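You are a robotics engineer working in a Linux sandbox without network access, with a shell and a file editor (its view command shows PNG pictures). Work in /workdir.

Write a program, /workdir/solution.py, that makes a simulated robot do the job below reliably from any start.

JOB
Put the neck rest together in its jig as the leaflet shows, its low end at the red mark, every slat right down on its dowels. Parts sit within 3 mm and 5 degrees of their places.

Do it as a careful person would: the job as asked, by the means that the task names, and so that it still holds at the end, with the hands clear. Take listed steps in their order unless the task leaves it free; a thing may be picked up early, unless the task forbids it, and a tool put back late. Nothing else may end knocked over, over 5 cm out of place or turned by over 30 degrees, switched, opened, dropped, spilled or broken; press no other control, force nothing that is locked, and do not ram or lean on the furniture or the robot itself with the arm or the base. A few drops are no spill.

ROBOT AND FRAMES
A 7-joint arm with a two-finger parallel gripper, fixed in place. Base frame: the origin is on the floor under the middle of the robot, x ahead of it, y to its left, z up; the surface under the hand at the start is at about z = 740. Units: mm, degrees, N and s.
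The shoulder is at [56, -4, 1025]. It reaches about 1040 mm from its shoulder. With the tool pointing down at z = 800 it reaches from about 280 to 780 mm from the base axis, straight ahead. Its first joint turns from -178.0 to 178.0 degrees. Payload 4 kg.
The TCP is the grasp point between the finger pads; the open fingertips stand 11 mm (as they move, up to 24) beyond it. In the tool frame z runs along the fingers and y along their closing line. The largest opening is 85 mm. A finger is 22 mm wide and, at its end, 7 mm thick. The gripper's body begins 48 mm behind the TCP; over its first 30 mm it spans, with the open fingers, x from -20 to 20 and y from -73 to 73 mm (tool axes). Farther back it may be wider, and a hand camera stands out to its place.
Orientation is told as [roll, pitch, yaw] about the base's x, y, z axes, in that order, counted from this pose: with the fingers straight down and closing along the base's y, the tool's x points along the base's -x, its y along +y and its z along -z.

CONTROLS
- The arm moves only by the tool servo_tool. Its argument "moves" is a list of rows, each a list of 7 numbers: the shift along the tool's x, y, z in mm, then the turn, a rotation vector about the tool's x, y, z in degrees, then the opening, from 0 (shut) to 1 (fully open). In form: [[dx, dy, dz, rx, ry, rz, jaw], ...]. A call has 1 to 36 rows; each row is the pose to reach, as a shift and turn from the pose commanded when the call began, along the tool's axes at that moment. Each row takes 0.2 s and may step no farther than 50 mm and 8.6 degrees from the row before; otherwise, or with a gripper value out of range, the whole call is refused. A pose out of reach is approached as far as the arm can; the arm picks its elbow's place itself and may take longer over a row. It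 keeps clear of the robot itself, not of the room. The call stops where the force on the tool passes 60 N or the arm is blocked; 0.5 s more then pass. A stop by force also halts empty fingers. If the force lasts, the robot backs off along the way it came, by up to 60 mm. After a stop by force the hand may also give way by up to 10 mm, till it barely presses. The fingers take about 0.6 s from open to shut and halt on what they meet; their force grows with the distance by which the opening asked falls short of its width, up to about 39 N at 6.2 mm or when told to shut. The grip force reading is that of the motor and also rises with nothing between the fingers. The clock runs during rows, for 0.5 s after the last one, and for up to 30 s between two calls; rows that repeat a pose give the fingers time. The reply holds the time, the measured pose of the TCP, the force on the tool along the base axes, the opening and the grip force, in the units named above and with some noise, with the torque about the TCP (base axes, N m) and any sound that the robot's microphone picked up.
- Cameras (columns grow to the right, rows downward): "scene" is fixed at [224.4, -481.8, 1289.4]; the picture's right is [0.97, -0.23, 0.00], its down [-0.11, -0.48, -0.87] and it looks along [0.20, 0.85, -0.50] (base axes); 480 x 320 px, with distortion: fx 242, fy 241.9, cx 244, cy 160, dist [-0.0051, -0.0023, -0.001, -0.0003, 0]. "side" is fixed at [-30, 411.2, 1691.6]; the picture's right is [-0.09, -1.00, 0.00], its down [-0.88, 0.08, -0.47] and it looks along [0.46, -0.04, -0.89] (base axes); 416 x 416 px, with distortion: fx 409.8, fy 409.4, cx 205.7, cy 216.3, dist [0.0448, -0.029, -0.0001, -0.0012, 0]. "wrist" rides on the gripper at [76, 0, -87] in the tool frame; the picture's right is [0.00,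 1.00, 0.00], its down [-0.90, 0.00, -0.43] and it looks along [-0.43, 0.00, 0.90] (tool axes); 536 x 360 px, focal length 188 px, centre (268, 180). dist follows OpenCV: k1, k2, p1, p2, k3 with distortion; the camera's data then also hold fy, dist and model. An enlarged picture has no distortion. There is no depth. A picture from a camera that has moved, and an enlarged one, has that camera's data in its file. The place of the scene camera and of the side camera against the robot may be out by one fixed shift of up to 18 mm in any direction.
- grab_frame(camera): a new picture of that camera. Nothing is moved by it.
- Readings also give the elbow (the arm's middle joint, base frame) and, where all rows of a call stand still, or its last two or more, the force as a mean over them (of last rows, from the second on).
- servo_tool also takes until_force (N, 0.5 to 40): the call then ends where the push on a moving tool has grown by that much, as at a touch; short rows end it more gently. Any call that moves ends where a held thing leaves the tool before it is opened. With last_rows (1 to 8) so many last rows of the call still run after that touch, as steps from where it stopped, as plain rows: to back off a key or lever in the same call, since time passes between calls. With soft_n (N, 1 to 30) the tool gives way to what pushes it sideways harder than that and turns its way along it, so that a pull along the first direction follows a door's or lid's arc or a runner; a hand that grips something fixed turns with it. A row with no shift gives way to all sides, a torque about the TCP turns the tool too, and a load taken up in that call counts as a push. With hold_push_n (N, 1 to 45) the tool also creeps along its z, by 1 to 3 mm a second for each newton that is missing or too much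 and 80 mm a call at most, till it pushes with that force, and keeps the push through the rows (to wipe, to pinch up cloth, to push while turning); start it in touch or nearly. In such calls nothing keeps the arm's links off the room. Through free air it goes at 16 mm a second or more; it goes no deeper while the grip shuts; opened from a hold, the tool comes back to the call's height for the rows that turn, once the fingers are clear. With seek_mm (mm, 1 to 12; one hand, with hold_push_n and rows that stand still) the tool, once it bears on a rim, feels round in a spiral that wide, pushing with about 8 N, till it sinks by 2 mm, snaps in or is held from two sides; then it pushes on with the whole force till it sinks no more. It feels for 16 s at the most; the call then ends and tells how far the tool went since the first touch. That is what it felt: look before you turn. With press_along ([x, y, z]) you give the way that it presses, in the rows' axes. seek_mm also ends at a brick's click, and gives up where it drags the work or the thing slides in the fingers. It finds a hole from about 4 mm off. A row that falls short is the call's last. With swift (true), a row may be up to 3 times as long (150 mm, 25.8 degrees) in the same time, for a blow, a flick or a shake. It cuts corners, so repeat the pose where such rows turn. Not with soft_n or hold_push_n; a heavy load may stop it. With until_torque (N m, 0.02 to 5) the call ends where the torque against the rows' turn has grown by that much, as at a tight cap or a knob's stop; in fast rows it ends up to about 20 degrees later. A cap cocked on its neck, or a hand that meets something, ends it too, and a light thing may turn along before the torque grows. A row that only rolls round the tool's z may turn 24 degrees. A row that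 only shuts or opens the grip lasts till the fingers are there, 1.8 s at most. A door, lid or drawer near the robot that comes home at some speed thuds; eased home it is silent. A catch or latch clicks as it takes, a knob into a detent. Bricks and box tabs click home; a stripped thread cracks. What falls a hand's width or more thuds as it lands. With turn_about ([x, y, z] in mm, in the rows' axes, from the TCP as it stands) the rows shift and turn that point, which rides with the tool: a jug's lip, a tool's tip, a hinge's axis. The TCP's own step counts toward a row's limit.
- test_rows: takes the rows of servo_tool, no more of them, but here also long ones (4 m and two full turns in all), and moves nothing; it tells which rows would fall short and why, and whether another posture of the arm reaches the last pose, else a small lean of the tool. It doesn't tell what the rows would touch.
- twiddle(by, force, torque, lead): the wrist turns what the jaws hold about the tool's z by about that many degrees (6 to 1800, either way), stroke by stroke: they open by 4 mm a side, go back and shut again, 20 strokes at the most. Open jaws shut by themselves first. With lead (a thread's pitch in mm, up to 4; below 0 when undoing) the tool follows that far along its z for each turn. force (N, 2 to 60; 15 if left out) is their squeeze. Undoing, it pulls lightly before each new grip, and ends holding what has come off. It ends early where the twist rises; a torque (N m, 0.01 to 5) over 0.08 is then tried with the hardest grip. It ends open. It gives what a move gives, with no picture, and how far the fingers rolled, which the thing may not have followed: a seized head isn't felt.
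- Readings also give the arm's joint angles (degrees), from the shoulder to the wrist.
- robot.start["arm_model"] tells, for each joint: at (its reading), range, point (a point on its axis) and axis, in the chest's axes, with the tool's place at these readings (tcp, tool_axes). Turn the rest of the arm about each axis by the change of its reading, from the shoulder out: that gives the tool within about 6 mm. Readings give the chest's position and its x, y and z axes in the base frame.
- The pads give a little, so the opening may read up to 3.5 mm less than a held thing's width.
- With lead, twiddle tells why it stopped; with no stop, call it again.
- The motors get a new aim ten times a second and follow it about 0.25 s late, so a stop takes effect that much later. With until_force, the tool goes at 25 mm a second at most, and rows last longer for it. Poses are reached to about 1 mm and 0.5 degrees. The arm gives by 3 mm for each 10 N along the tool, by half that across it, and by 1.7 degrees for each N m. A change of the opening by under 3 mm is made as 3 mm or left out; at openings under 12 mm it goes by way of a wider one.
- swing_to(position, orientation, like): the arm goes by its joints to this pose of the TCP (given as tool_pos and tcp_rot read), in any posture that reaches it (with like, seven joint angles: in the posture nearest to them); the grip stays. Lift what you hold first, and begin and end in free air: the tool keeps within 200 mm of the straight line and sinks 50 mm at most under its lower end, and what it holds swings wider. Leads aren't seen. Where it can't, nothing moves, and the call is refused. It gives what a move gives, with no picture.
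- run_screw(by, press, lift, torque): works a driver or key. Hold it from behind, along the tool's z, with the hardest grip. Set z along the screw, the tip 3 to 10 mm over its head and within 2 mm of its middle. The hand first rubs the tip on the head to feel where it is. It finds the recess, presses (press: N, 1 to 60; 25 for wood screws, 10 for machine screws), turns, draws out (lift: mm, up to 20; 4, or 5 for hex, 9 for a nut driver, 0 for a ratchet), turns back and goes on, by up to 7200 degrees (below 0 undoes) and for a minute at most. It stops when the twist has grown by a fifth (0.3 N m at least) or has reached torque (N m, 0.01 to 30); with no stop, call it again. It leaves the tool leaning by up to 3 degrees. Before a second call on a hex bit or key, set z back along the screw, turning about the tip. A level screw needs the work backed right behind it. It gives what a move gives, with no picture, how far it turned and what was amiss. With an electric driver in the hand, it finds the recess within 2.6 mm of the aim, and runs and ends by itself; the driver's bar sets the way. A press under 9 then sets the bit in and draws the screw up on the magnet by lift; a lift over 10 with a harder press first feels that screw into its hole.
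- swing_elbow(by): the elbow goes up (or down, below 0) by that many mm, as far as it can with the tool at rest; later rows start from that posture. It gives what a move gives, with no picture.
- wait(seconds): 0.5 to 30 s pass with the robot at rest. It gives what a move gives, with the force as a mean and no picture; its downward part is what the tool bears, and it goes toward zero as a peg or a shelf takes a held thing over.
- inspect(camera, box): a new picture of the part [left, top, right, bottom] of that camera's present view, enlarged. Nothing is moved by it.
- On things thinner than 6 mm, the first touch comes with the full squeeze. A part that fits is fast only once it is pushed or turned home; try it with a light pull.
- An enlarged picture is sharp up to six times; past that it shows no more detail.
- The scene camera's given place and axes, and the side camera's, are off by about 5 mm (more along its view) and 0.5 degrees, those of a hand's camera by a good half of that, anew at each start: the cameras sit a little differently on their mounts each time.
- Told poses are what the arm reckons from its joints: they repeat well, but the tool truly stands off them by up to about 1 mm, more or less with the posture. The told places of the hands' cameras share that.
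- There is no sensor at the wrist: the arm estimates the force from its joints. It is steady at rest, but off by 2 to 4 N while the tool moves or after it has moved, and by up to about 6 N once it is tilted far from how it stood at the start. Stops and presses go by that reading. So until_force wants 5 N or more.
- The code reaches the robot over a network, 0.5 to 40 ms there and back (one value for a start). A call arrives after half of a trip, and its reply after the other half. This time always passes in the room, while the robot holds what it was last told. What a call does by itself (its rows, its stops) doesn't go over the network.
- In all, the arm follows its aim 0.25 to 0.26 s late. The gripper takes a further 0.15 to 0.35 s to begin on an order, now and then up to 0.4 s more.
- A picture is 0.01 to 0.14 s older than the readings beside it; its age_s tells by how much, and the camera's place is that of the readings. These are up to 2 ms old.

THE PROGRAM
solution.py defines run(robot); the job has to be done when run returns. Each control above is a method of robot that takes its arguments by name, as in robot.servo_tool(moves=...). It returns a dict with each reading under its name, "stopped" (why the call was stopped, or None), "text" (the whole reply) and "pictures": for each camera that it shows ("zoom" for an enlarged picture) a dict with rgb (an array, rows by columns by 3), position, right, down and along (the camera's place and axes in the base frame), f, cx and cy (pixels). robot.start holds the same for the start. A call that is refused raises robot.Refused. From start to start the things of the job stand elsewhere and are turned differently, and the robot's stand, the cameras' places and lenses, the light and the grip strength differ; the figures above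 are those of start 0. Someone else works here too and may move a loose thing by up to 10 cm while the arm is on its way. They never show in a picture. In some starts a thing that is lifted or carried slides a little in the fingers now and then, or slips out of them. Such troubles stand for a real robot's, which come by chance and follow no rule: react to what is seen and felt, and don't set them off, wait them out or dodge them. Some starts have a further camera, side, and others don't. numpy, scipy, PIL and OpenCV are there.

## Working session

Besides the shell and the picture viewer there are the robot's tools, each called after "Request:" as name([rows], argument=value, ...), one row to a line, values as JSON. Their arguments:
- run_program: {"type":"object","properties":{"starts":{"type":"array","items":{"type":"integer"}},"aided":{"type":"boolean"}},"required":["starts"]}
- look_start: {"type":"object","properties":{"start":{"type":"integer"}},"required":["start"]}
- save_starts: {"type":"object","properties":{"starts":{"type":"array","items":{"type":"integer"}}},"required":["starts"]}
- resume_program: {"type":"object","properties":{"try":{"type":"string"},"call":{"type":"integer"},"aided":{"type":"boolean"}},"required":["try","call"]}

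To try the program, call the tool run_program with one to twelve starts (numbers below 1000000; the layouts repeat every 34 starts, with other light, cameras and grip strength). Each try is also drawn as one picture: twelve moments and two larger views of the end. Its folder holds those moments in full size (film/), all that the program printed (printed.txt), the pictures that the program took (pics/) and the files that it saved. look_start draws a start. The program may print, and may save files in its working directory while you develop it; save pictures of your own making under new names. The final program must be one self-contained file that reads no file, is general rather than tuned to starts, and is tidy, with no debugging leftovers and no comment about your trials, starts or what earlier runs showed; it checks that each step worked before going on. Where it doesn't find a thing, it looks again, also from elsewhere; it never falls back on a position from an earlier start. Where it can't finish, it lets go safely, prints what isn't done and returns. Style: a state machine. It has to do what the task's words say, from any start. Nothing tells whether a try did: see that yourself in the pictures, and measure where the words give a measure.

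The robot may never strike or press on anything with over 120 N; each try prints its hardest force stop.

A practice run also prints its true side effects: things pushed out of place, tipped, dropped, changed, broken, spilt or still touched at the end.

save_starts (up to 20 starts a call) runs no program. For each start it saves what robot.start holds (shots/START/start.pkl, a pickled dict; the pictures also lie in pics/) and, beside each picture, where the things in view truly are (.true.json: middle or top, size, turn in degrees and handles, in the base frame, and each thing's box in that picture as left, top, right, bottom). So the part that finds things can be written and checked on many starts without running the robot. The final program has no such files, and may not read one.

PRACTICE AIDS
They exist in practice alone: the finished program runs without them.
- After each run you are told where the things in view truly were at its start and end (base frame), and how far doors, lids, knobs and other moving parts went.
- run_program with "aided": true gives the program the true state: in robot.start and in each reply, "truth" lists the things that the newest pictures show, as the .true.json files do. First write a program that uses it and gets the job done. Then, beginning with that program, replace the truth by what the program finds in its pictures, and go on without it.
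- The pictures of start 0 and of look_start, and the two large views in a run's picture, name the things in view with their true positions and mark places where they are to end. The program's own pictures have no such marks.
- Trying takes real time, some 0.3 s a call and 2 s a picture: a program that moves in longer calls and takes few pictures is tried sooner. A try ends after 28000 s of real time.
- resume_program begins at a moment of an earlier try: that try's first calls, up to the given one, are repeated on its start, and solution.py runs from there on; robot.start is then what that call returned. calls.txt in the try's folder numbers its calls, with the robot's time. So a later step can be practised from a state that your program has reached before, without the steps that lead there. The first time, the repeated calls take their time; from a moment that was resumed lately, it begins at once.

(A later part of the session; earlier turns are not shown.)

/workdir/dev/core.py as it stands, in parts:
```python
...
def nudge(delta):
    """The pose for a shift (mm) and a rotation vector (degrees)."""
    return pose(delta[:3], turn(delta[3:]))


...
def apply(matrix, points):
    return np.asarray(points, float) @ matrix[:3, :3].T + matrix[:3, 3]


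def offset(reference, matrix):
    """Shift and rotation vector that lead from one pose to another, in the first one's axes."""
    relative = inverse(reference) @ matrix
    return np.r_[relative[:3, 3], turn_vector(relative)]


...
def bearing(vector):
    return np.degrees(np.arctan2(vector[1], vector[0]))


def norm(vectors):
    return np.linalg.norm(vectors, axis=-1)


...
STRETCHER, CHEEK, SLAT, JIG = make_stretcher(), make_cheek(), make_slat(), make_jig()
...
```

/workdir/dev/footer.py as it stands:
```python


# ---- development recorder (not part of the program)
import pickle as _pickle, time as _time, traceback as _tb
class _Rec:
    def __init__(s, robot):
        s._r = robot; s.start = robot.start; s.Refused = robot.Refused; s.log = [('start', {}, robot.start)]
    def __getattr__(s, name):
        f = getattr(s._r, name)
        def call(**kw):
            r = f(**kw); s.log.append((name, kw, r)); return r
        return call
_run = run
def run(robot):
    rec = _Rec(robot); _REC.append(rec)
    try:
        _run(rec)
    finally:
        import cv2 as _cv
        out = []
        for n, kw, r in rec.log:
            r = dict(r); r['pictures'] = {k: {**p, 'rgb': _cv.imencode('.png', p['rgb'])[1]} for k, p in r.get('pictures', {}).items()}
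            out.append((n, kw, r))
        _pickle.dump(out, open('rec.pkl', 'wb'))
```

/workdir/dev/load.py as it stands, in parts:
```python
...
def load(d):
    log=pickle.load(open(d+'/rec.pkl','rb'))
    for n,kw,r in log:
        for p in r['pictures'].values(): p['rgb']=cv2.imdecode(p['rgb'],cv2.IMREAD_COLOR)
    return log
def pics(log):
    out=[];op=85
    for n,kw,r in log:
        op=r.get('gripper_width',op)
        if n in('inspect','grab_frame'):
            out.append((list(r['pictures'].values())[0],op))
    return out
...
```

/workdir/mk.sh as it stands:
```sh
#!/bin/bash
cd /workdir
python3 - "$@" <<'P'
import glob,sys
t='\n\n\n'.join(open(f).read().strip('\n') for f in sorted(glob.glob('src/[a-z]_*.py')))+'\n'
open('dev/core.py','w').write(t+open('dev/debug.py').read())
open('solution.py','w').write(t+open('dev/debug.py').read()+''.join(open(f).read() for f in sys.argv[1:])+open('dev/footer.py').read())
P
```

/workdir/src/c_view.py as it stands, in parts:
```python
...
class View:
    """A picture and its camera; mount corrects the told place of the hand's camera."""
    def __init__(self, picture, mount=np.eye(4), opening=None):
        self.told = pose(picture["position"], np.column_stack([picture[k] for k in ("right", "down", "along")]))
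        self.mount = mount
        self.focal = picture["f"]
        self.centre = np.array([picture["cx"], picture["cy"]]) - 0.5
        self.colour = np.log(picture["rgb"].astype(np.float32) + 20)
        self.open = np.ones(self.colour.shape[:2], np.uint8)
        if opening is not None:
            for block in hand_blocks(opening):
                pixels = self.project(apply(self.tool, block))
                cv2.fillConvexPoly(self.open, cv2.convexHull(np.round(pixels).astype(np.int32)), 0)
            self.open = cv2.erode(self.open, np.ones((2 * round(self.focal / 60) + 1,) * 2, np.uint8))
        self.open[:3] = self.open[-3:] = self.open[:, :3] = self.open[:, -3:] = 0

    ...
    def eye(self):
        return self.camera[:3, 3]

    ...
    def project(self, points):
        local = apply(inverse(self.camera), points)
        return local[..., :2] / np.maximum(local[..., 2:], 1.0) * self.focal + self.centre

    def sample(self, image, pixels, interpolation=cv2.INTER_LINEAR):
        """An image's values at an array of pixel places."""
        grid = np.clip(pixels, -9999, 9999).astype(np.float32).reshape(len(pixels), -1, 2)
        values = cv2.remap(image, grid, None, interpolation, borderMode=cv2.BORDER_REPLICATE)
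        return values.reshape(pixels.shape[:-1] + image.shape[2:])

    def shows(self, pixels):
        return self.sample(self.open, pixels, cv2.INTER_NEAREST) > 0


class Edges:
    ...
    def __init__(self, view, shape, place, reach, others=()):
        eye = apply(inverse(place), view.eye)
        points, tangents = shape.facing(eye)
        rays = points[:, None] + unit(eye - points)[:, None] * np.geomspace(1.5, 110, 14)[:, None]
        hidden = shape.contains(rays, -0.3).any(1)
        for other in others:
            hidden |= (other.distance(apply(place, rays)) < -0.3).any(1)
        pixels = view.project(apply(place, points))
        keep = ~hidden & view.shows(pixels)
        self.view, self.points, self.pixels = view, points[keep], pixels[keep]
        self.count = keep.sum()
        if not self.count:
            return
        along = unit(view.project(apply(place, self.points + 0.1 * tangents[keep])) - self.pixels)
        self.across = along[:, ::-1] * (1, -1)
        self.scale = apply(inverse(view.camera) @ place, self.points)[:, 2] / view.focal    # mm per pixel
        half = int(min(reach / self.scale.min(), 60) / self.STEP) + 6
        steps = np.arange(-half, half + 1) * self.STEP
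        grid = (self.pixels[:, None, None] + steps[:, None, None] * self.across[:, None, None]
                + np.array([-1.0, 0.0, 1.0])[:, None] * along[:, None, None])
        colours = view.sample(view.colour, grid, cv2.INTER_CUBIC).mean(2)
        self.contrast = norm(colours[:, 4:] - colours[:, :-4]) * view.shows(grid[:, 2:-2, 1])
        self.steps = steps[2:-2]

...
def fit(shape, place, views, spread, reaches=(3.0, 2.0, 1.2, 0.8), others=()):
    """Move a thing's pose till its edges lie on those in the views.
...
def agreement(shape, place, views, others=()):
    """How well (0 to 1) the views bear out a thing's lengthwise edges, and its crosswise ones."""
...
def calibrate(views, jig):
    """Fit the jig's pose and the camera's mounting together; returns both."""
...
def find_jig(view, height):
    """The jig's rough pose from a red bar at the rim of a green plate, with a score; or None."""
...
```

Request:
run_program(starts=[5,2,3,4,7,10], aided=true)

```text
start 5: the program ran to its end; ended at 98 s after 58 calls; force stops 0; side effects: wj stretcher0 is still touched; picture: runs/015_start5/film.png
truly, at the start (base frame, mm): notched stretcher middle [430.0, 16.0, 754.0], turned 0.0 degrees; notched stretcher middle [435.0, 69.0, 754.0], turned -1.0 degrees; dowelled cheek middle [425.0, 240.0, 793.0], turned -88.0 degrees; dowelled cheek middle [461.0, 314.0, 793.0], turned -84.0 degrees; pale drilled slat middle [429.0, -333.0, 747.0], turned -4.0 degrees; dark drilled slat middle [437.0, -515.0, 747.0], turned 178.0 degrees; pale drilled slat middle [499.0, -406.0, 747.0], turned 2.0 degrees; pale drilled slat middle [470.0, -458.0, 747.0], turned 0.0 degrees; pale drilled slat middle [457.0, 128.0, 747.0], turned -2.0 degrees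; dark drilled slat middle [470.0, 191.0, 747.0], turned 0.0 degrees; pale drilled slat middle [433.0, -628.0, 747.0], turned 20.0 degrees; leaflet middle [812.0, -44.0, 873.0], turned -88.0 degrees
truly, at the end (base frame, mm): notched stretcher middle [405.0, -150.0, 766.0], turned -90.0 degrees; notched stretcher middle [545.0, -150.0, 766.0], turned -90.0 degrees; dowelled cheek middle [425.0, 240.0, 793.0], turned -88.0 degrees; dowelled cheek middle [461.0, 314.0, 793.0], turned -84.0 degrees; pale drilled slat middle [429.0, -333.0, 747.0], turned -4.0 degrees; dark drilled slat middle [437.0, -515.0, 747.0], turned 178.0 degrees; pale drilled slat middle [499.0, -406.0, 747.0], turned 2.0 degrees; pale drilled slat middle [470.0, -458.0, 747.0], turned 0.0 degrees; pale drilled slat middle [457.0, 128.0, 747.0], turned -2.0 degrees; dark drilled slat middle [470.0, 191.0, 747.0], turned 0.0 degrees; pale drilled slat middle [433.0, -628.0, 747.0], turned 20.0 degrees; leaflet middle [812.0, -44.0, 873.0], turned -88.0 degrees
Trouble: insert it does not go in time: 98.2 | tool_pos: [404.5, -145.4, 790.0] | tcp_rot: [-0.1, 10.5, 89.9] | contact_force: [0.2, 0.7, 9.0] | moment: [-0.38, 0.26, -0.05] | gripper_width: 16.1 | grasp_force: 25.7 | joint angles: [7.9, 34.9, 31.1, 124.0, -18.8, 22.8, -55.0] | elbow: [301.9, 27.2, 1367.9] | joints allow a turn about the tool's z of: [170.0, -320.0] | chest position: [-0.2, -0.1, 1024.8] | chest axes: [[1.0, 0.0, 0.0001], [0.0, 1.0, 0.0], [-0.0001, 0.0, 1.0]]

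start 2: the program ran to its end; ended at 70 s after 40 calls; force stops 0; side effects: wj stretcher0 is still touched; picture: runs/015_start2/film.png
truly, at the start (base frame, mm): notched stretcher middle [296.0, 485.0, 754.0], turned 50.0 degrees; notched stretcher middle [241.0, 494.0, 754.0], turned 45.0 degrees; dowelled cheek middle [136.0, 617.0, 793.0], turned -44.0 degrees; dowelled cheek middle [69.0, 679.0, 793.0], turned -61.0 degrees; pale drilled slat middle [510.0, 182.0, 747.0], turned 36.0 degrees; dark drilled slat middle [705.0, 108.0, 747.0], turned 37.0 degrees; pale drilled slat middle [579.0, 156.0, 747.0], turned 45.0 degrees; pale drilled slat middle [589.0, 94.0, 747.0], turned 43.0 degrees; pale drilled slat middle [259.0, 588.0, 747.0], turned 50.0 degrees; dark drilled slat middle [168.0, 585.0, 747.0], turned 45.0 degrees; pale drilled slat middle [719.0, -7.0, 747.0], turned -124.0 degrees
truly, at the end (base frame, mm): notched stretcher middle [456.0, 385.0, 766.0], turned -45.0 degrees; notched stretcher middle [241.0, 494.0, 754.0], turned 45.0 degrees; dowelled cheek middle [136.0, 617.0, 793.0], turned -44.0 degrees; dowelled cheek middle [69.0, 679.0, 793.0], turned -61.0 degrees; pale drilled slat middle [510.0, 182.0, 747.0], turned 36.0 degrees; dark drilled slat middle [705.0, 108.0, 747.0], turned 37.0 degrees; pale drilled slat middle [579.0, 156.0, 747.0], turned 45.0 degrees; pale drilled slat middle [589.0, 94.0, 747.0], turned 43.0 degrees; pale drilled slat middle [259.0, 588.0, 747.0], turned 50.0 degrees; dark drilled slat middle [168.0, 585.0, 747.0], turned 45.0 degrees; pale drilled slat middle [719.0, -7.0, 747.0], turned -124.0 degrees; leaflet middle [678.0, 558.0, 873.0], turned -45.0 degrees
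Trouble: insert it does not go in time: 70.2 | tool_pos: [451.1, 390.3, 788.4] | tcp_rot: [0.1, 19.3, 135.6] | contact_force: [-0.5, -6.4, 16.5] | moment: [0.68, 0.31, -0.11] | gripper_width: 16.0 | grasp_force: 29.7 | joint angles: [83.7, 62.4, 57.0, 82.1, -34.5, 58.0, -71.9] | elbow: [109.1, 372.1, 1214.9] | joints allow a turn about the tool's z of: [120.0, -310.0] | chest position: [-0.4, -0.1, 1024.8] | chest axes: [[1.0, 0.0, 0.0003], [0.0, 1.0, 0.0003], [-0.0003, -0.0003, 1.0]]

start 3: the program ran to its end; ended at 76 s after 43 calls; force stops 0; side effects: wj stretcher0 is still touched; picture: runs/015_start3/film.png
truly, at the start (base frame, mm): notched stretcher middle [355.0, 459.0, 754.0], turned 41.0 degrees; notched stretcher middle [289.0, 469.0, 754.0], turned -136.0 degrees; dowelled cheek middle [179.0, 590.0, 793.0], turned -46.0 degrees; dowelled cheek middle [192.0, 734.0, 793.0], turned -51.0 degrees; pale drilled slat middle [615.0, 207.0, 747.0], turned -133.0 degrees; dark drilled slat middle [758.0, 67.0, 747.0], turned -130.0 degrees; pale drilled slat middle [640.0, 157.0, 747.0], turned 45.0 degrees; pale drilled slat middle [748.0, 185.0, 747.0], turned 41.0 degrees; pale drilled slat middle [260.0, 528.0, 747.0], turned 47.0 degrees; dark drilled slat middle [233.0, 574.0, 747.0], turned 45.0 degrees; pale drilled slat middle [835.0, 25.0, 747.0], turned 46.0 degrees
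truly, at the end (base frame, mm): notched stretcher middle [530.0, 378.0, 775.0], turned -47.0 degrees; notched stretcher middle [289.0, 469.0, 754.0], turned -136.0 degrees; dowelled cheek middle [179.0, 590.0, 793.0], turned -46.0 degrees; dowelled cheek middle [192.0, 734.0, 793.0], turned -51.0 degrees; pale drilled slat middle [615.0, 207.0, 747.0], turned -133.0 degrees; dark drilled slat middle [758.0, 67.0, 747.0], turned -130.0 degrees; pale drilled slat middle [640.0, 157.0, 747.0], turned 45.0 degrees; pale drilled slat middle [748.0, 185.0, 747.0], turned 41.0 degrees; pale drilled slat middle [260.0, 528.0, 747.0], turned 47.0 degrees; dark drilled slat middle [233.0, 574.0, 747.0], turned 45.0 degrees; pale drilled slat middle [835.0, 25.0, 747.0], turned 46.0 degrees; leaflet middle [668.0, 590.0, 873.0], turned -28.0 degrees
Trouble: insert it does not go in time: 75.6 | tool_pos: [524.4, 384.4, 795.7] | tcp_rot: [0.0, 18.4, 132.8] | contact_force: [-5.3, -2.0, 19.7] | moment: [-0.3, -0.14, 0.07] | gripper_width: 16.0 | grasp_force: 38.0 | joint angles: [74.5, 66.5, 60.0, 70.4, -38.3, 65.2, -69.5] | elbow: [171.9, 372.1, 1188.1] | joints allow a turn about the tool's z of: [120.0, -300.0] | chest position: [-0.2, -0.3, 1024.8] | chest axes: [[1.0, 0.0, 0.0005], [0.0, 1.0, 0.0003], [-0.0005, -0.0003, 1.0]]

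start 4: the program ran to its end; ended at 339 s after 211 calls; force stops 0; side effects: none; picture: runs/015_start4/film.png
truly, at the start (base frame, mm): notched stretcher middle [321.0, 511.0, 754.0], turned 41.0 degrees; notched stretcher middle [293.0, 559.0, 754.0], turned 49.0 degrees; dowelled cheek middle [183.0, 668.0, 793.0], turned -41.0 degrees; dowelled cheek middle [153.0, 744.0, 793.0], turned -40.0 degrees; pale drilled slat middle [630.0, 279.0, 747.0], turned 44.0 degrees; dark drilled slat middle [715.0, 142.0, 747.0], turned 43.0 degrees; pale drilled slat middle [628.0, 198.0, 747.0], turned 47.0 degrees; pale drilled slat middle [623.0, 121.0, 747.0], turned 44.0 degrees; pale drilled slat middle [312.0, 649.0, 747.0], turned 43.0 degrees; dark drilled slat middle [197.0, 609.0, 747.0], turned 45.0 degrees; pale drilled slat middle [796.0, 72.0, 747.0], turned 30.0 degrees
truly, at the end (base frame, mm): notched stretcher middle [392.0, 322.0, 766.0], turned -45.0 degrees; notched stretcher middle [491.0, 421.0, 766.0], turned -45.0 degrees; dowelled cheek middle [512.0, 301.0, 805.0], turned -45.0 degrees; dowelled cheek middle [372.0, 443.0, 805.0], turned -45.0 degrees; pale drilled slat middle [359.0, 290.0, 793.0], turned -45.0 degrees; dark drilled slat middle [387.0, 317.0, 798.0], turned -45.0 degrees; pale drilled slat middle [466.0, 397.0, 835.0], turned -45.0 degrees; pale drilled slat middle [623.0, 121.0, 747.0], turned 44.0 degrees; pale drilled slat middle [440.0, 370.0, 820.0], turned -45.0 degrees; dark drilled slat middle [197.0, 609.0, 747.0], turned 45.0 degrees; pale drilled slat middle [414.0, 344.0, 807.0], turned -45.0 degrees
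Trouble: carry a move fell short (stopped in row 4: the held thing left the tool; the commanded pose is now the measured one) time: 338.9 | tool_pos: [191.7, 604.5, 844.9] | tcp_rot: [0.0, 17.7, -135.4] | contact_force: [-0.1, 0.2, -1.5] | moment: [0.06, 0.03, -0.04] | gripper_width: 0.0 | grasp_force: 25.5 | joint angles: [88.1, 43.8, 8.9, 83.4, 7.2, 39.3, -42.9] | elbow: [75.0, 292.0, 1327.9] | joints allow a turn about the tool's z of: [160.0, -260.0] | chest position: [-0.1, -0.1, 1024.8] | chest axes: [[1.0, 0.0, 0.0], [0.0, 1.0, 0.0], [0.0, 0.0, 1.0]] | stopped in row 4: the held thing left the tool; the commanded pose is now the measured one

start 7: the program ran to its end; ended at 107 s after 54 calls; force stops 0; side effects: none; picture: runs/015_start7/film.png
truly, at the start (base frame, mm): notched stretcher middle [469.0, 178.0, 754.0], turned -6.0 degrees; notched stretcher middle [457.0, 223.0, 754.0], turned 0.0 degrees; dowelled cheek middle [466.0, 402.0, 793.0], turned -87.0 degrees; dowelled cheek middle [457.0, 468.0, 793.0], turned -86.0 degrees; pale drilled slat middle [452.0, -199.0, 747.0], turned -2.0 degrees; dark drilled slat middle [455.0, -363.0, 747.0], turned -1.0 degrees; pale drilled slat middle [456.0, -262.0, 747.0], turned 1.0 degrees; pale drilled slat middle [470.0, -308.0, 747.0], turned 0.0 degrees; pale drilled slat middle [437.0, 269.0, 747.0], turned -1.0 degrees; dark drilled slat middle [446.0, 344.0, 747.0], turned 3.0 degrees; pale drilled slat middle [503.0, -462.0, 747.0], turned -19.0 degrees
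truly, at the end (base frame, mm): notched stretcher middle [545.0, 34.0, 769.0], turned 61.0 degrees; notched stretcher middle [457.0, 223.0, 754.0], turned 0.0 degrees; dowelled cheek middle [466.0, 402.0, 793.0], turned -87.0 degrees; dowelled cheek middle [457.0, 468.0, 793.0], turned -86.0 degrees; pale drilled slat middle [452.0, -199.0, 747.0], turned -2.0 degrees; dark drilled slat middle [455.0, -363.0, 747.0], turned -1.0 degrees; pale drilled slat middle [456.0, -262.0, 747.0], turned 1.0 degrees; pale drilled slat middle [470.0, -308.0, 747.0], turned 0.0 degrees; pale drilled slat middle [437.0, 269.0, 747.0], turned -1.0 degrees; dark drilled slat middle [446.0, 344.0, 747.0], turned 3.0 degrees; pale drilled slat middle [503.0, -462.0, 747.0], turned -19.0 degrees; leaflet middle [852.0, 62.0, 873.0], turned -94.0 degrees
Trouble: carry a move fell short (stopped in row 18: the held thing left the tool; the commanded pose is now the measured one) time: 107.2 | tool_pos: [536.4, 12.2, 814.4] | tcp_rot: [0.3, 18.3, -100.3] | contact_force: [0.1, 0.2, 0.9] | moment: [-0.37, -0.1, 0.09] | gripper_width: 0.0 | grasp_force: 23.3 | joint angles: [-38.6, 49.2, -46.3, 100.3, 23.1, 41.1, 67.0] | elbow: [302.0, -203.2, 1303.0] | joints allow a turn about the tool's z of: [310.0, -140.0] | chest position: [-0.1, 0.1, 1024.9] | chest axes: [[1.0, 0.0, 0.0], [0.0, 1.0, 0.0], [0.0, 0.0, 1.0]] | stopped in row 18: the held thing left the tool; the commanded pose is now the measured one

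start 10: the program ran to its end; ended at 73 s after 41 calls; force stops 0; side effects: wj stretcher1 is still touched; wj stretcher1 does not stay where it was left; picture: runs/015_start10/film.png
truly, at the start (base frame, mm): notched stretcher middle [419.0, 29.0, 754.0], turned -3.0 degrees; notched stretcher middle [487.0, 78.0, 754.0], turned -3.0 degrees; dowelled cheek middle [470.0, 244.0, 793.0], turned -87.0 degrees; dowelled cheek middle [471.0, 338.0, 793.0], turned -98.0 degrees; pale drilled slat middle [502.0, -326.0, 747.0], turned -167.0 degrees; dark drilled slat middle [510.0, -544.0, 747.0], turned -6.0 degrees; pale drilled slat middle [534.0, -410.0, 747.0], turned 0.0 degrees; pale drilled slat middle [498.0, -457.0, 747.0], turned -1.0 degrees; pale drilled slat middle [474.0, 126.0, 747.0], turned 1.0 degrees; dark drilled slat middle [443.0, 189.0, 747.0], turned -177.0 degrees; pale drilled slat middle [433.0, -618.0, 747.0], turned 2.0 degrees
truly, at the end (base frame, mm): notched stretcher middle [419.0, 29.0, 754.0], turned -3.0 degrees; notched stretcher middle [545.0, -152.0, 770.0], turned -90.0 degrees; dowelled cheek middle [470.0, 244.0, 793.0], turned -87.0 degrees; dowelled cheek middle [471.0, 338.0, 793.0], turned -98.0 degrees; pale drilled slat middle [502.0, -326.0, 747.0], turned -167.0 degrees; dark drilled slat middle [510.0, -544.0, 747.0], turned -6.0 degrees; pale drilled slat middle [534.0, -410.0, 747.0], turned 0.0 degrees; pale drilled slat middle [498.0, -457.0, 747.0], turned -1.0 degrees; pale drilled slat middle [474.0, 126.0, 747.0], turned 1.0 degrees; dark drilled slat middle [443.0, 189.0, 747.0], turned -177.0 degrees; pale drilled slat middle [433.0, -618.0, 747.0], turned 2.0 degrees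; leaflet middle [796.0, -123.0, 873.0], turned -100.0 degrees
Trouble: insert it does not go in time: 73.1 | tool_pos: [545.4, -140.9, 792.8] | tcp_rot: [-0.3, 17.8, 89.7] | contact_force: [-3.3, 7.6, 17.7] | moment: [-0.73, 0.06, 0.27] | gripper_width: 16.0 | grasp_force: 35.9 | joint angles: [29.6, 58.3, 62.2, 99.1, -44.8, 48.0, -45.0] | elbow: [377.9, 171.0, 1241.0] | joints allow a turn about the tool's z of: [150.0, -310.0] | chest position: [-0.2, 0.1, 1024.6] | chest axes: [[1.0, 0.0, 0.0004], [0.0, 1.0, -0.0002], [-0.0004, 0.0002, 1.0]]
```

```bash
cd /workdir; for s in 5 2 3 10 7; do echo "--- $s"; grep -v survey runs/015_start$s/debug.txt | cut -c1-190 | tail -14; done; echo --- 4;  grep -E "step|hand|insert|press|contort|straight" runs/015_start4/debug.txt | cut -c1-170
```

```text
--- 5
[40] in hand [ 0.72 -0.03  0.85  0.02  0.08 -0.02] 0.58 16.1 moved 0.9
[41] released 23.9 [ 0.57  1.21 -0.52]
[44] verify [ 0.66 -0.04 -0.   -0.   -0.   -0.15] 0.53 free [ 0.19 -0.16 -0.83 -0.3  -0.35 -0.16]
[44] == step 1 stretcher [429.12  17.35 740.73] [-4.19  0.   37.66] 26.0 2.31 True
[46] approach [ 0.21  0.04 -0.   -0.    0.   -0.26] 0.3
[48] approach [ 0.06 -0.02 -0.    0.    0.    0.18] 0.37
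[49] down [-0.06  0.35  0.28 -0.15  0.2   0.28] 26.0
[50] shut 16.1 25.3 [ 1.7   0.73 -0.03] [-0.06  0.35  0.28 -0.15  0.2   0.28]
[51] taken [ 0.52  0.59 -0.    0.    0.   -0.43] 0.26 vs plan [ 0.31  0.81  0.24  0.11  0.23 -0.13] free [ 0.49  0.03 -1.08 -0.03  0.71  0.01]
[53] in hand [-0.83 -0.19  2.4   0.11  0.48 -0.  ] 0.46 16.1 moved 1.41
[54] entry [-0.29 -0.04 12.81  0.12 -0.09  0.02]
[55] insert True [ 0.13  0.61  2.39  0.22  0.21 -0.06] [ 1.7  2.  -0.2] [8.0, 34.9, 31.1, 124.0, -18.7, 22.9, -55.0]
[56] in hand [-0.34 -0.08  0.66  0.03  0.3  -0.06] 0.56 16.1 moved 0.45
[57] insert2 False [ 0.23  0.67  2.29  0.32  0.21 -0.14] [0.2 0.7 9. ]
--- 2
[18] jig [407.06 336.62 751.91] 45.32 [ 0.53  0.82 -0.12  0.15  0.31 -0.39] [0.65 0.66]
[26] == step 0 stretcher [297.15 486.58 739.91] [-7.45  0.   34.33] 26.0 0.22 True
[28] approach [-1.07  0.04 -0.   -0.    0.   -0.01] 0.39
[30] approach [-0.58 -0.27  0.   -0.   -0.   -0.01] 0.35
[31] down [ 0.11  0.26  0.4  -0.08  0.1  -0.37] 26.5
[32] shut 16.0 30.0 [-0.74 -0.36  0.98] [ 0.24  0.19  0.23  0.02  0.2  -0.37]
[33] taken [ 0.36  0.75 -0.   -0.    0.   -0.  ] 0.33 vs plan [-0.69  1.01 -0.03  0.04  0.32 -0.32] free [ 1.2  -0.01 -1.34 -0.01  0.53  0.08]
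[35] in hand [-0.98 -0.19 -0.08  0.1   0.85  0.02] 0.47 16.0 moved 2.16
[36] entry [ 0.14  0.67 12.78 -0.04 -0.03  0.11]
[37] insert False [-0.1  -0.15  2.34  0.05  0.37 -0.16] [ 1.8 -5.1  8.6] [83.4, 62.1, 56.8, 82.2, -34.8, 58.0, -71.5]
[38] in hand [-0.63 -0.24  0.87  0.12  0.56  0.08] 0.55 16.0 moved 0.77
[39] insert2 False [ 0.13 -0.07  2.19  0.06 -0.13 -0.06] [-0.5 -6.4 16.5]
--- 3
[19] jig [478.17 333.62 752.11] 41.64 [-3.21  1.76  1.74  0.37 -0.01  1.48] [0.39 0.33]
[27] == step 0 stretcher [350.63 454.59 740.11] [-7.45  0.   34.33] 26.0 0.3 True
[29] approach [ 6.11  4.02 -0.    0.    0.    0.24] 0.38
[31] approach [-0.15 -0.31 -0.    0.    0.    0.19] 0.34
[34] down [ 0.15  0.48  0.09  0.07  0.   -0.21] 25.6
[35] shut 16.0 38.1 [-1.07 -0.33  0.04] [ 0.21  0.48 -0.1   0.07  0.   -0.21]
[36] taken [-0.23  2.09 -0.   -0.    0.   -0.87] 0.39 vs plan [-0.07  2.33 -0.34  0.13 -0.   -1.12] free [ 0.17 -0.05 -0.28  0.02  0.03 -0.02]
[38] in hand [-0.63  0.05  1.6  -0.03  0.44  0.05] 0.56 16.0 moved 0.79
[39] entry [ 0.18 -0.51 13.32 -0.16 -0.11 -0.25]
[40] insert True [ 0.17  0.16  9.19  0.04 -0.6  -0.29] [-0.3 -0.4 -0.3] [74.7, 66.7, 60.4, 70.2, -38.3, 65.7, -69.9]
[41] in hand [-0.8   0.09  2.17 -0.06  0.43 -0.15] 0.55 16.0 moved 1.06
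[42] insert2 False [-0.46  0.85 11.14  0.08  0.03 -0.11] [-5.3 -2.  19.7]
--- 10
[19] jig [ 474.18 -149.91  754.35] 0.75 [ 0.27  0.29 -3.75  0.1   0.21 -0.98] [0.58 0.62]
[27] == step 0 stretcher [487.97  75.37 742.35] [ 7.45 -0.   34.33] 26.0 0.21 True
[29] approach [ 2.86 -1.3  -0.    0.   -0.    0.25] 0.33
[31] approach [ 0.57 -0.63 -0.    0.    0.    0.07] 0.34
[32] down [-0.17  0.1   0.03  0.01  0.    0.28] 26.4
[33] shut 16.0 35.7 [0.79 1.26 1.97] [-0.24  0.1  -0.09  0.01 -0.1   0.28]
[34] taken [ 0.37  1.42 -0.    0.   -0.    0.48] 0.29 vs plan [0.37 1.37 0.03 0.06 0.12 0.75] free [-1.63  0.02 -1.24 -0.02 -1.16  0.01]
[36] in hand [ 0.58  0.02  1.07 -0.01 -0.06  0.14] 0.49 16.0 moved 0.71
[37] entry [ 0.03  0.11 13.12  0.06 -0.08  0.2 ]
[38] insert True [ 0.16 -0.6   8.89  0.07  0.52  0.3 ] [-0.9  3.  -1.2] [30.3, 58.2, 63.0, 98.9, -44.1, 48.4, -45.2]
[39] in hand [ 0.95 -0.07  1.88  0.03 -0.12  0.09] 0.53 16.0 moved 1.17
[40] insert2 False [ 2.08 -0.09  5.99 -0.2  -0.19 -0.12] [-3.3  7.6 17.7]
--- 7
[19] jig [474.24   0.84 752.63] -0.5 [ 1.5   1.98 -0.66 -0.14 -0.05  0.68] [0.67 0.65]
[44] == step 0 stretcher [466.59 179.33 740.63] [ 7.45 -0.   34.33] 26.0 0.5 True
[46] approach [-1.41 -0.56 -0.   -0.   -0.    0.02] 0.44
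[48] approach [ 0.19  0.17 -0.   -0.   -0.    0.15] 0.35
[50] down [-0.1  -0.57  0.35 -0.32  0.3   0.06] 26.3
[51] shut 15.8 29.3 [0.54 0.17 1.09] [-0.11 -0.66  0.35 -0.32  0.3   0.06]
[52] taken [-0.19 -0.79 -0.   -0.   -0.   -0.2 ] 0.29 vs plan [ 0.01  0.06  0.25 -0.26 -0.25 -0.02] free [-1.52  0.01 -0.99 -0.02 -1.06  0.01]
--- 4
[27] == step 0 stretcher [292.63 559.67 740.46] [-7.45  0.   34.33] 26.0 0.31 True
[36] in hand [-0.34 -0.01  0.76  0.01  0.11  0.02] 0.5 16.1 moved 0.39
[38] insert False [ 0.13  0.51 -0.1   0.03  0.04 -0.15] [-0.5  0.9  3.2] [72.2, 61.1, 39.9, 68.7, -18.5, 60.1, -85.0]
[39] in hand [-0.63 -0.    1.4   0.01  0.37  0.05] 0.56 16.1 moved 0.64
[43] == step 1 stretcher [321.14 511.64 740.46] [-7.45  0.   34.33] 26.0 0.37 True
[52] in hand [-0.62 -0.08  1.41  0.05  0.28  0.01] 0.49 16.1 moved 0.68
[54] insert False [ 0.67  0.43 -0.19  0.01 -0.08  0.06] [-0.3  0.1  3.8] [84.5, 49.8, 45.4, 102.1, -22.9, 42.4, -78.2]
[55] in hand [-1.9  -0.07  1.28  0.04 -1.1  -0.12] 0.54 16.1 moved 2.6
[59] == step 2 cheek [183.07 668.11 740.46] [17.6   0.   58.82] 30.0 0.5 True
[68] in hand [-0.05 -0.    0.05  0.    0.02 -0.02] 0.38 19.9 moved 0.08
[72] insert False [ 0.29 -0.27  0.29 -0.27  0.06  0.24] [-1.3 -0.8  5.2] [33.0, 39.7, 2.0, 101.1, -13.8, 22.2, 25.3]
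[73] in hand [-0.2  -0.    0.13  0.01  0.11 -0.08] 0.4 19.9 moved 0.31
[77] == step 3 cheek [152.89 744.37 740.46] [17.6   0.   58.82] 30.0 0.54 True
[87] in hand [-0.12  0.    0.18  0.    0.03 -0.07] 0.45 19.9 moved 0.21
[90] insert False [ 0.86 -0.06 -0.27 -0.13 -0.13  0.08] [0.6 1.5 1.6] [56.6, 39.5, 0.4, 101.7, 9.2, 21.1, -19.7]
[91] in hand [-0.34 -0.01  0.39  0.05  0.31 -0.07] 0.49 19.9 moved 0.44
[95] == step 4 pale [630.25 279.13 740.46] [-7.26  0.   27.75] 39.0 0.3 True
[106] in hand [-0.31  0.11  0.62 -0.02  0.39  0.01] 0.36 29.0 moved 0.5
[109] insert False [ 0.43 -0.47  7.95 -0.16 -0.19  0.16] [ 0.4  1.1 -0.8] [92.3, 41.7, 50.0, 113.9, -20.4, 36.3, -79.7]
[110] in hand [-0.3   0.1   0.87 -0.02  0.44  0.03] 0.39 29.0 moved 0.43
[113] before press [-0.51 -0.38  3.61  0.9   1.88 -0.14]
[115] pressed True -0.5 [-0.2  2.1  1.4]
[118] == step 5 dark [715.27 142.34 740.46] [-7.26  0.   27.75] 35.0 2.52 True
[127] in hand [-0.47 -0.09 -0.04  0.02  0.81 -0.11] 0.35 28.7 moved 1.86
[129] insert False [ 0.73 -0.38  7.15 -0.18 -0.01  0.08] [-0.3  1.1  0.6] [87.8, 40.0, 43.0, 112.3, -12.0, 30.3, -90.4]
[130] in hand [ 0.18 -0.15 -1.62  0.03  1.1   0.15] 0.28 28.7 moved 2.72
[133] before press [ 0.43 -1.4  -2.38  0.28 -0.68  0.34]
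[135] pressed True -0.02 [-0.5  0.8  0.9]
[138] == step 6 pale [795.46  71.71 740.46] [-7.26  0.   27.75] 39.0 0.42 True
[147] in hand [-0.49 -0.05  1.32  0.01  0.7   0.02] 0.4 28.7 moved 0.69
[149] insert False [ 0.19 -0.14  7.07  0.19 -0.26 -0.33] [-0.1 -0.7  0.1] [94.0, 44.5, 54.6, 111.9, -31.2, 28.0, -74.8]
[150] in hand [-0.41 -0.04  1.42  0.01  0.75  0.02] 0.42 28.7 moved 0.62
[153] before press [-0.66 -0.52  4.71  0.16  2.09 -0.27]
[155] pressed True -0.25 [ 0.2 -0.3  1.4]
[158] == step 7 pale [311.15 649.34 740.46] [-7.26  0.   27.75] 37.0 1.43 True
[168] in hand [-0.43 -0.03  1.05  0.01  0.42 -0.  ] 0.38 28.7 moved 0.44
[170] insert False [ 0.23  0.41  6.81 -0.05 -0.04  0.1 ] [ 0.2  0.2 -0.8] [94.2, 45.1, 55.8, 111.1, -38.0, 23.6, -70.0]
[171] in hand [-0.42 -0.    1.55  0.    0.81 -0.05] 0.42 28.7 moved 0.66
[174] before press [-0.71 -0.2   4.68  0.03  1.84 -0.35]
[176] pressed True -0.33 [-0.8 -0.5  0.1]
[179] == step 8 pale [628.11 197.87 740.46] [-7.26  0.   27.75] 37.0 1.46 True
[190] in hand [-0.34 -0.06  0.83  0.01  0.43  0.04] 0.37 28.7 moved 0.45
[192] insert False [ 0.11  0.35  7.85  0.18  0.15 -0.07] [-0.1  0.3 -0.4] [89.9, 44.8, 52.4, 103.7, -29.2, 26.9, -77.9]
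[193] in hand [-0.45 -0.06 -0.49  0.02  0.86  0.08] 0.4 28.7 moved 2.2
[196] before press [-0.64 -0.32  4.08  0.1   1.8  -0.19]
[198] pressed True -0.07 [-1.4  1.2  0.2]
[201] == step 9 dark [197.77 609.3  740.46] [-7.26  0.   27.75] 39.0 0.55 True
```

```bash
cd /workdir && python3 - <<'E'
s=open('src/c_view.py').read()
s=s.replace("""        self.colour = np.log(picture["rgb"].astype(np.float32) + 20)
""","""        self.levels = picture["rgb"].astype(np.float32) + 20
        self.colour = np.log(self.levels)
""")
s=s.replace("""        colours = view.sample(view.colour, grid, cv2.INTER_CUBIC).mean(2)
""","""        colours = view.sample(view.levels, grid, cv2.INTER_CUBIC).mean(2)
        colours /= colours[:, half - 6:half + 7].mean(1, keepdims=True)
""")
open('src/c_view.py','w').write(s)
E
./mk.sh; cat > dev/cal2.py <<'E'
from load import *
from scipy.optimize import least_squares
SC=np.array([(96*a,131*b,0.4) for a in(-1,1) for b in(-1,1)])
def screws(v,jig,reach):
    out=[]
    for k,p in enumerate(SC):
        g=np.arange(-reach-6,reach+6.01,0.25); G=p+np.stack([*np.meshgrid(g,g),np.zeros((len(g),)*2)],-1)
        px=v.project(apply(jig,G))
        if not v.shows(px).mean()>0.9: continue
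        im=v.sample(v.levels,px,cv2.INTER_CUBIC)[...,2]
        r=np.hypot(*np.mgrid[-28:29,-28:29])*0.25
        ker=((r>2.2)&(r<3.9)).astype(np.float32); ker/=ker.sum(); k2=((r>4.5)&(r<6.2)).astype(np.float32); ker-=k2/k2.sum()
        R=cv2.filter2D(im,-1,ker)[24:-24,24:-24]; i,j=np.unravel_index(R.argmax(),R.shape)
        if R.max()>15: out.append((k,px[i+24,j+24],R.max()))
    return out
for d in sorted(glob.glob('runs/010*')+glob.glob('runs/015*')):
    s=int(d.split('start')[1]); P=pics(load(d))[:8]
    vs=[View(p,np.eye(4),o) for p,o in P]
    j0=find_jig(vs[0],752.)[0]
    j1=fit(JIG,j0,vs[:1],(20,20,0,0,0,8),(20,14,10,6,4))
    jig,m=calibrate(vs,j1)
    print(s,'coarse',j0[:2,3],round(bearing(j0[:3,0]),1),round(bearing(j1[:3,0]),1),'edges',jig[:3,3],round(bearing(jig[:3,0]),2),offset(np.eye(4),m),np.array(agreement(JIG,jig,vs)))
    obs=[(v,k,px) for v in vs for k,px,_ in screws(v,jig,4)]
    def res(x):
        for v in vs: v.mount=nudge(x[:6])
        J=jig@nudge(np.r_[x[6:9],0,0,x[9]])
        return np.concatenate([(v.project(apply(J,SC[k]))-px)*norm(v.eye-J[:3,3])/v.focal for v,k,px in obs])
    r=least_squares(res,np.r_[offset(np.eye(4),m),0,0,0,0],loss='soft_l1',f_scale=0.5)
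    J=jig@nudge(np.r_[r.x[6:9],0,0,r.x[9]])
    print('      screws',len(obs),J[:3,3],round(bearing(J[:3,0]),2),r.x[:6],'rms',r.fun.std().round(2),'sd',np.sqrt(np.diag(np.linalg.inv(r.jac.T@r.jac)))*0.3)
E
python3 dev/cal2.py
```

```text
34 coarse [514.48 301.02] 44.0 44.9 edges [512.3  299.92 752.54] 44.91 [-0.55  1.6  -0.01 -0.24  0.08  0.09] [0.7  0.68]
      screws 30 [512.32 299.9  752.31] 44.95 [-0.22  2.12 -0.27 -0.16  0.03  0.03] rms 0.21 sd [0.35 0.33 0.2  0.05 0.07 0.14 0.07 0.07 0.19 0.15]
35 coarse [524.44 191.72] -2.0 -0.3 edges [525.25 199.75 752.15] 0.08 [-4.51 -1.2   9.01 -0.14  0.05 -0.51] [0.62 0.64]
      screws 26 [525.26 199.77 752.09] 0.1 [-4.84 -1.1   8.74 -0.14  0.11 -0.51] rms 0.15 sd [0.36 0.34 0.19 0.06 0.07 0.14 0.09 0.08 0.18 0.15]
40 coarse [548.16 336.34] 46.0 44.8 edges [548.1  335.1  752.44] 44.88 [-0.43  0.92 -6.36 -0.09 -0.02 -0.02] [0.68 0.68]
      screws 30 [548.16 335.05 752.31] 44.71 [-0.19  0.96 -6.93 -0.12 -0.11  0.11] rms 0.2 sd [0.36 0.33 0.19 0.05 0.08 0.16 0.07 0.07 0.18 0.17]
43 coarse [402.19 409.65] 48.0 45.2 edges [406.14 406.78 752.37] 45.52 [-1.88  0.67  2.03  0.28  0.28 -0.22] [0.69 0.68]
      screws 29 [406.22 406.86 752.16] 45.67 [-1.71  0.88  1.76  0.31  0.29 -0.38] rms 0.17 sd [0.35 0.32 0.19 0.05 0.07 0.15 0.08 0.07 0.18 0.16]
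45 coarse [547.56 339.86] 48.0 45.3 edges [547.84 336.21 752.14] 44.91 [-1.84  1.11 -2.87 -0.28 -0.04  0.35] [0.67 0.68]
      screws 29 [547.87 336.26 752.2 ] 44.99 [-1.98  1.03 -3.5  -0.31  0.01  0.28] rms 0.13 sd [0.34 0.31 0.19 0.05 0.07 0.15 0.07 0.07 0.18 0.15]
47 coarse [405.49 406.91] 44.0 44.9 edges [407.04 406.48 753.24] 44.89 [2.48 0.21 2.05 0.21 0.08 0.06] [0.67 0.67]
      screws 28 [407.03 406.45 752.98] 44.78 [ 2.78  0.61  1.93  0.27 -0.01  0.15] rms 0.21 sd [0.37 0.33 0.19 0.06 0.07 0.15 0.08 0.08 0.18 0.16]
48 coarse [ 474.9  -106.78] -4.0 0.3 edges [ 475.05 -100.51  751.92] -0.17 [-0.7  -0.49  5.58 -0.05  0.02  0.24] [0.63 0.64]
      screws 26 [ 475.09 -100.49  752.12] -0.25 [-0.54 -0.14  5.06 -0.01 -0.04  0.33] rms 0.17 sd [0.38 0.36 0.2  0.06 0.08 0.17 0.09 0.08 0.2  0.18]
64 coarse [405.21 335.17] 46.0 44.8 edges [406.49 336.32 751.88] 44.5 [-2.19 -1.07  0.01  0.02  0.04  0.29] [0.7  0.65]
      screws 28 [406.46 336.41 752.07] 44.34 [-1.85 -0.78 -0.68  0.05 -0.11  0.44] rms 0.19 sd [0.37 0.35 0.21 0.06 0.08 0.18 0.08 0.08 0.21 0.18]
10 coarse [ 473.39 -146.48] 2.0 -0.2 edges [ 474.13 -149.91  754.25] 0.75 [ 0.2   0.34 -3.56  0.11  0.22 -0.97] [0.58 0.62]
      screws 27 [ 473.96 -149.9   754.33] 1.07 [ 0.08  1.1  -4.16  0.18  0.34 -1.27] rms 0.35 sd [0.43 0.44 0.3  0.07 0.1  0.26 0.09 0.09 0.29 0.27]
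2 coarse [401.9  341.36] 48.0 44.9 edges [407.03 336.6  751.9 ] 45.3 [ 0.47  0.89 -0.02  0.16  0.31 -0.36] [0.64 0.65]
      screws 28 [407.07 336.69 752.18] 45.31 [ 0.68  1.1  -0.85  0.17  0.27 -0.37] rms 0.16 sd [0.36 0.35 0.25 0.06 0.07 0.17 0.08 0.08 0.24 0.18]
3 coarse [482.33 329.45] 40.0 45.0 edges [476.62 335.96 752.36] 44.88 [-1.8  -0.22  3.66  0.09  0.15  0.11] [0.66 0.67]
      screws 25 [476.68 335.99 752.44] 44.68 [-1.88 -0.19  2.99  0.07  0.1   0.32] rms 0.15 sd [0.38 0.37 0.23 0.06 0.08 0.17 0.09 0.09 0.22 0.17]
4 coarse [443.2  377.06] 44.0 45.0 edges [441.67 371.71 752.42] 44.87 [ 3.59  2.76 -0.26 -0.29  0.05  0.18] [0.67 0.66]
      screws 29 [441.76 371.72 752.49] 44.93 [ 3.77  2.88 -0.88 -0.29  0.04  0.1 ] rms 0.13 sd [0.35 0.32 0.24 0.05 0.08 0.17 0.07 0.08 0.22 0.18]
5 coarse [ 475.  -151.5] 0.0 0.1 edges [ 474.48 -149.23  752.71] -0.05 [-2.12  1.41  7.67  0.22  0.04  0.04] [0.69 0.66]
      screws 26 [ 474.44 -149.2   752.51] 0.09 [-2.1   1.33  7.27  0.19  0.08 -0.09] rms 0.19 sd [0.38 0.36 0.26 0.06 0.09 0.22 0.09 0.09 0.25 0.23]
7 coarse [476.5   3. ] 0.0 0.2 edges [474.25   0.85 752.62] -0.49 [ 1.53  1.93 -0.57 -0.14 -0.06  0.67] [0.67 0.64]
      screws 29 [474.19   0.78 752.56] -0.72 [ 1.33  2.24 -1.2  -0.11 -0.1   0.9 ] rms 0.19 sd [0.37 0.37 0.27 0.06 0.09 0.25 0.08 0.08 0.28 0.26]
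```

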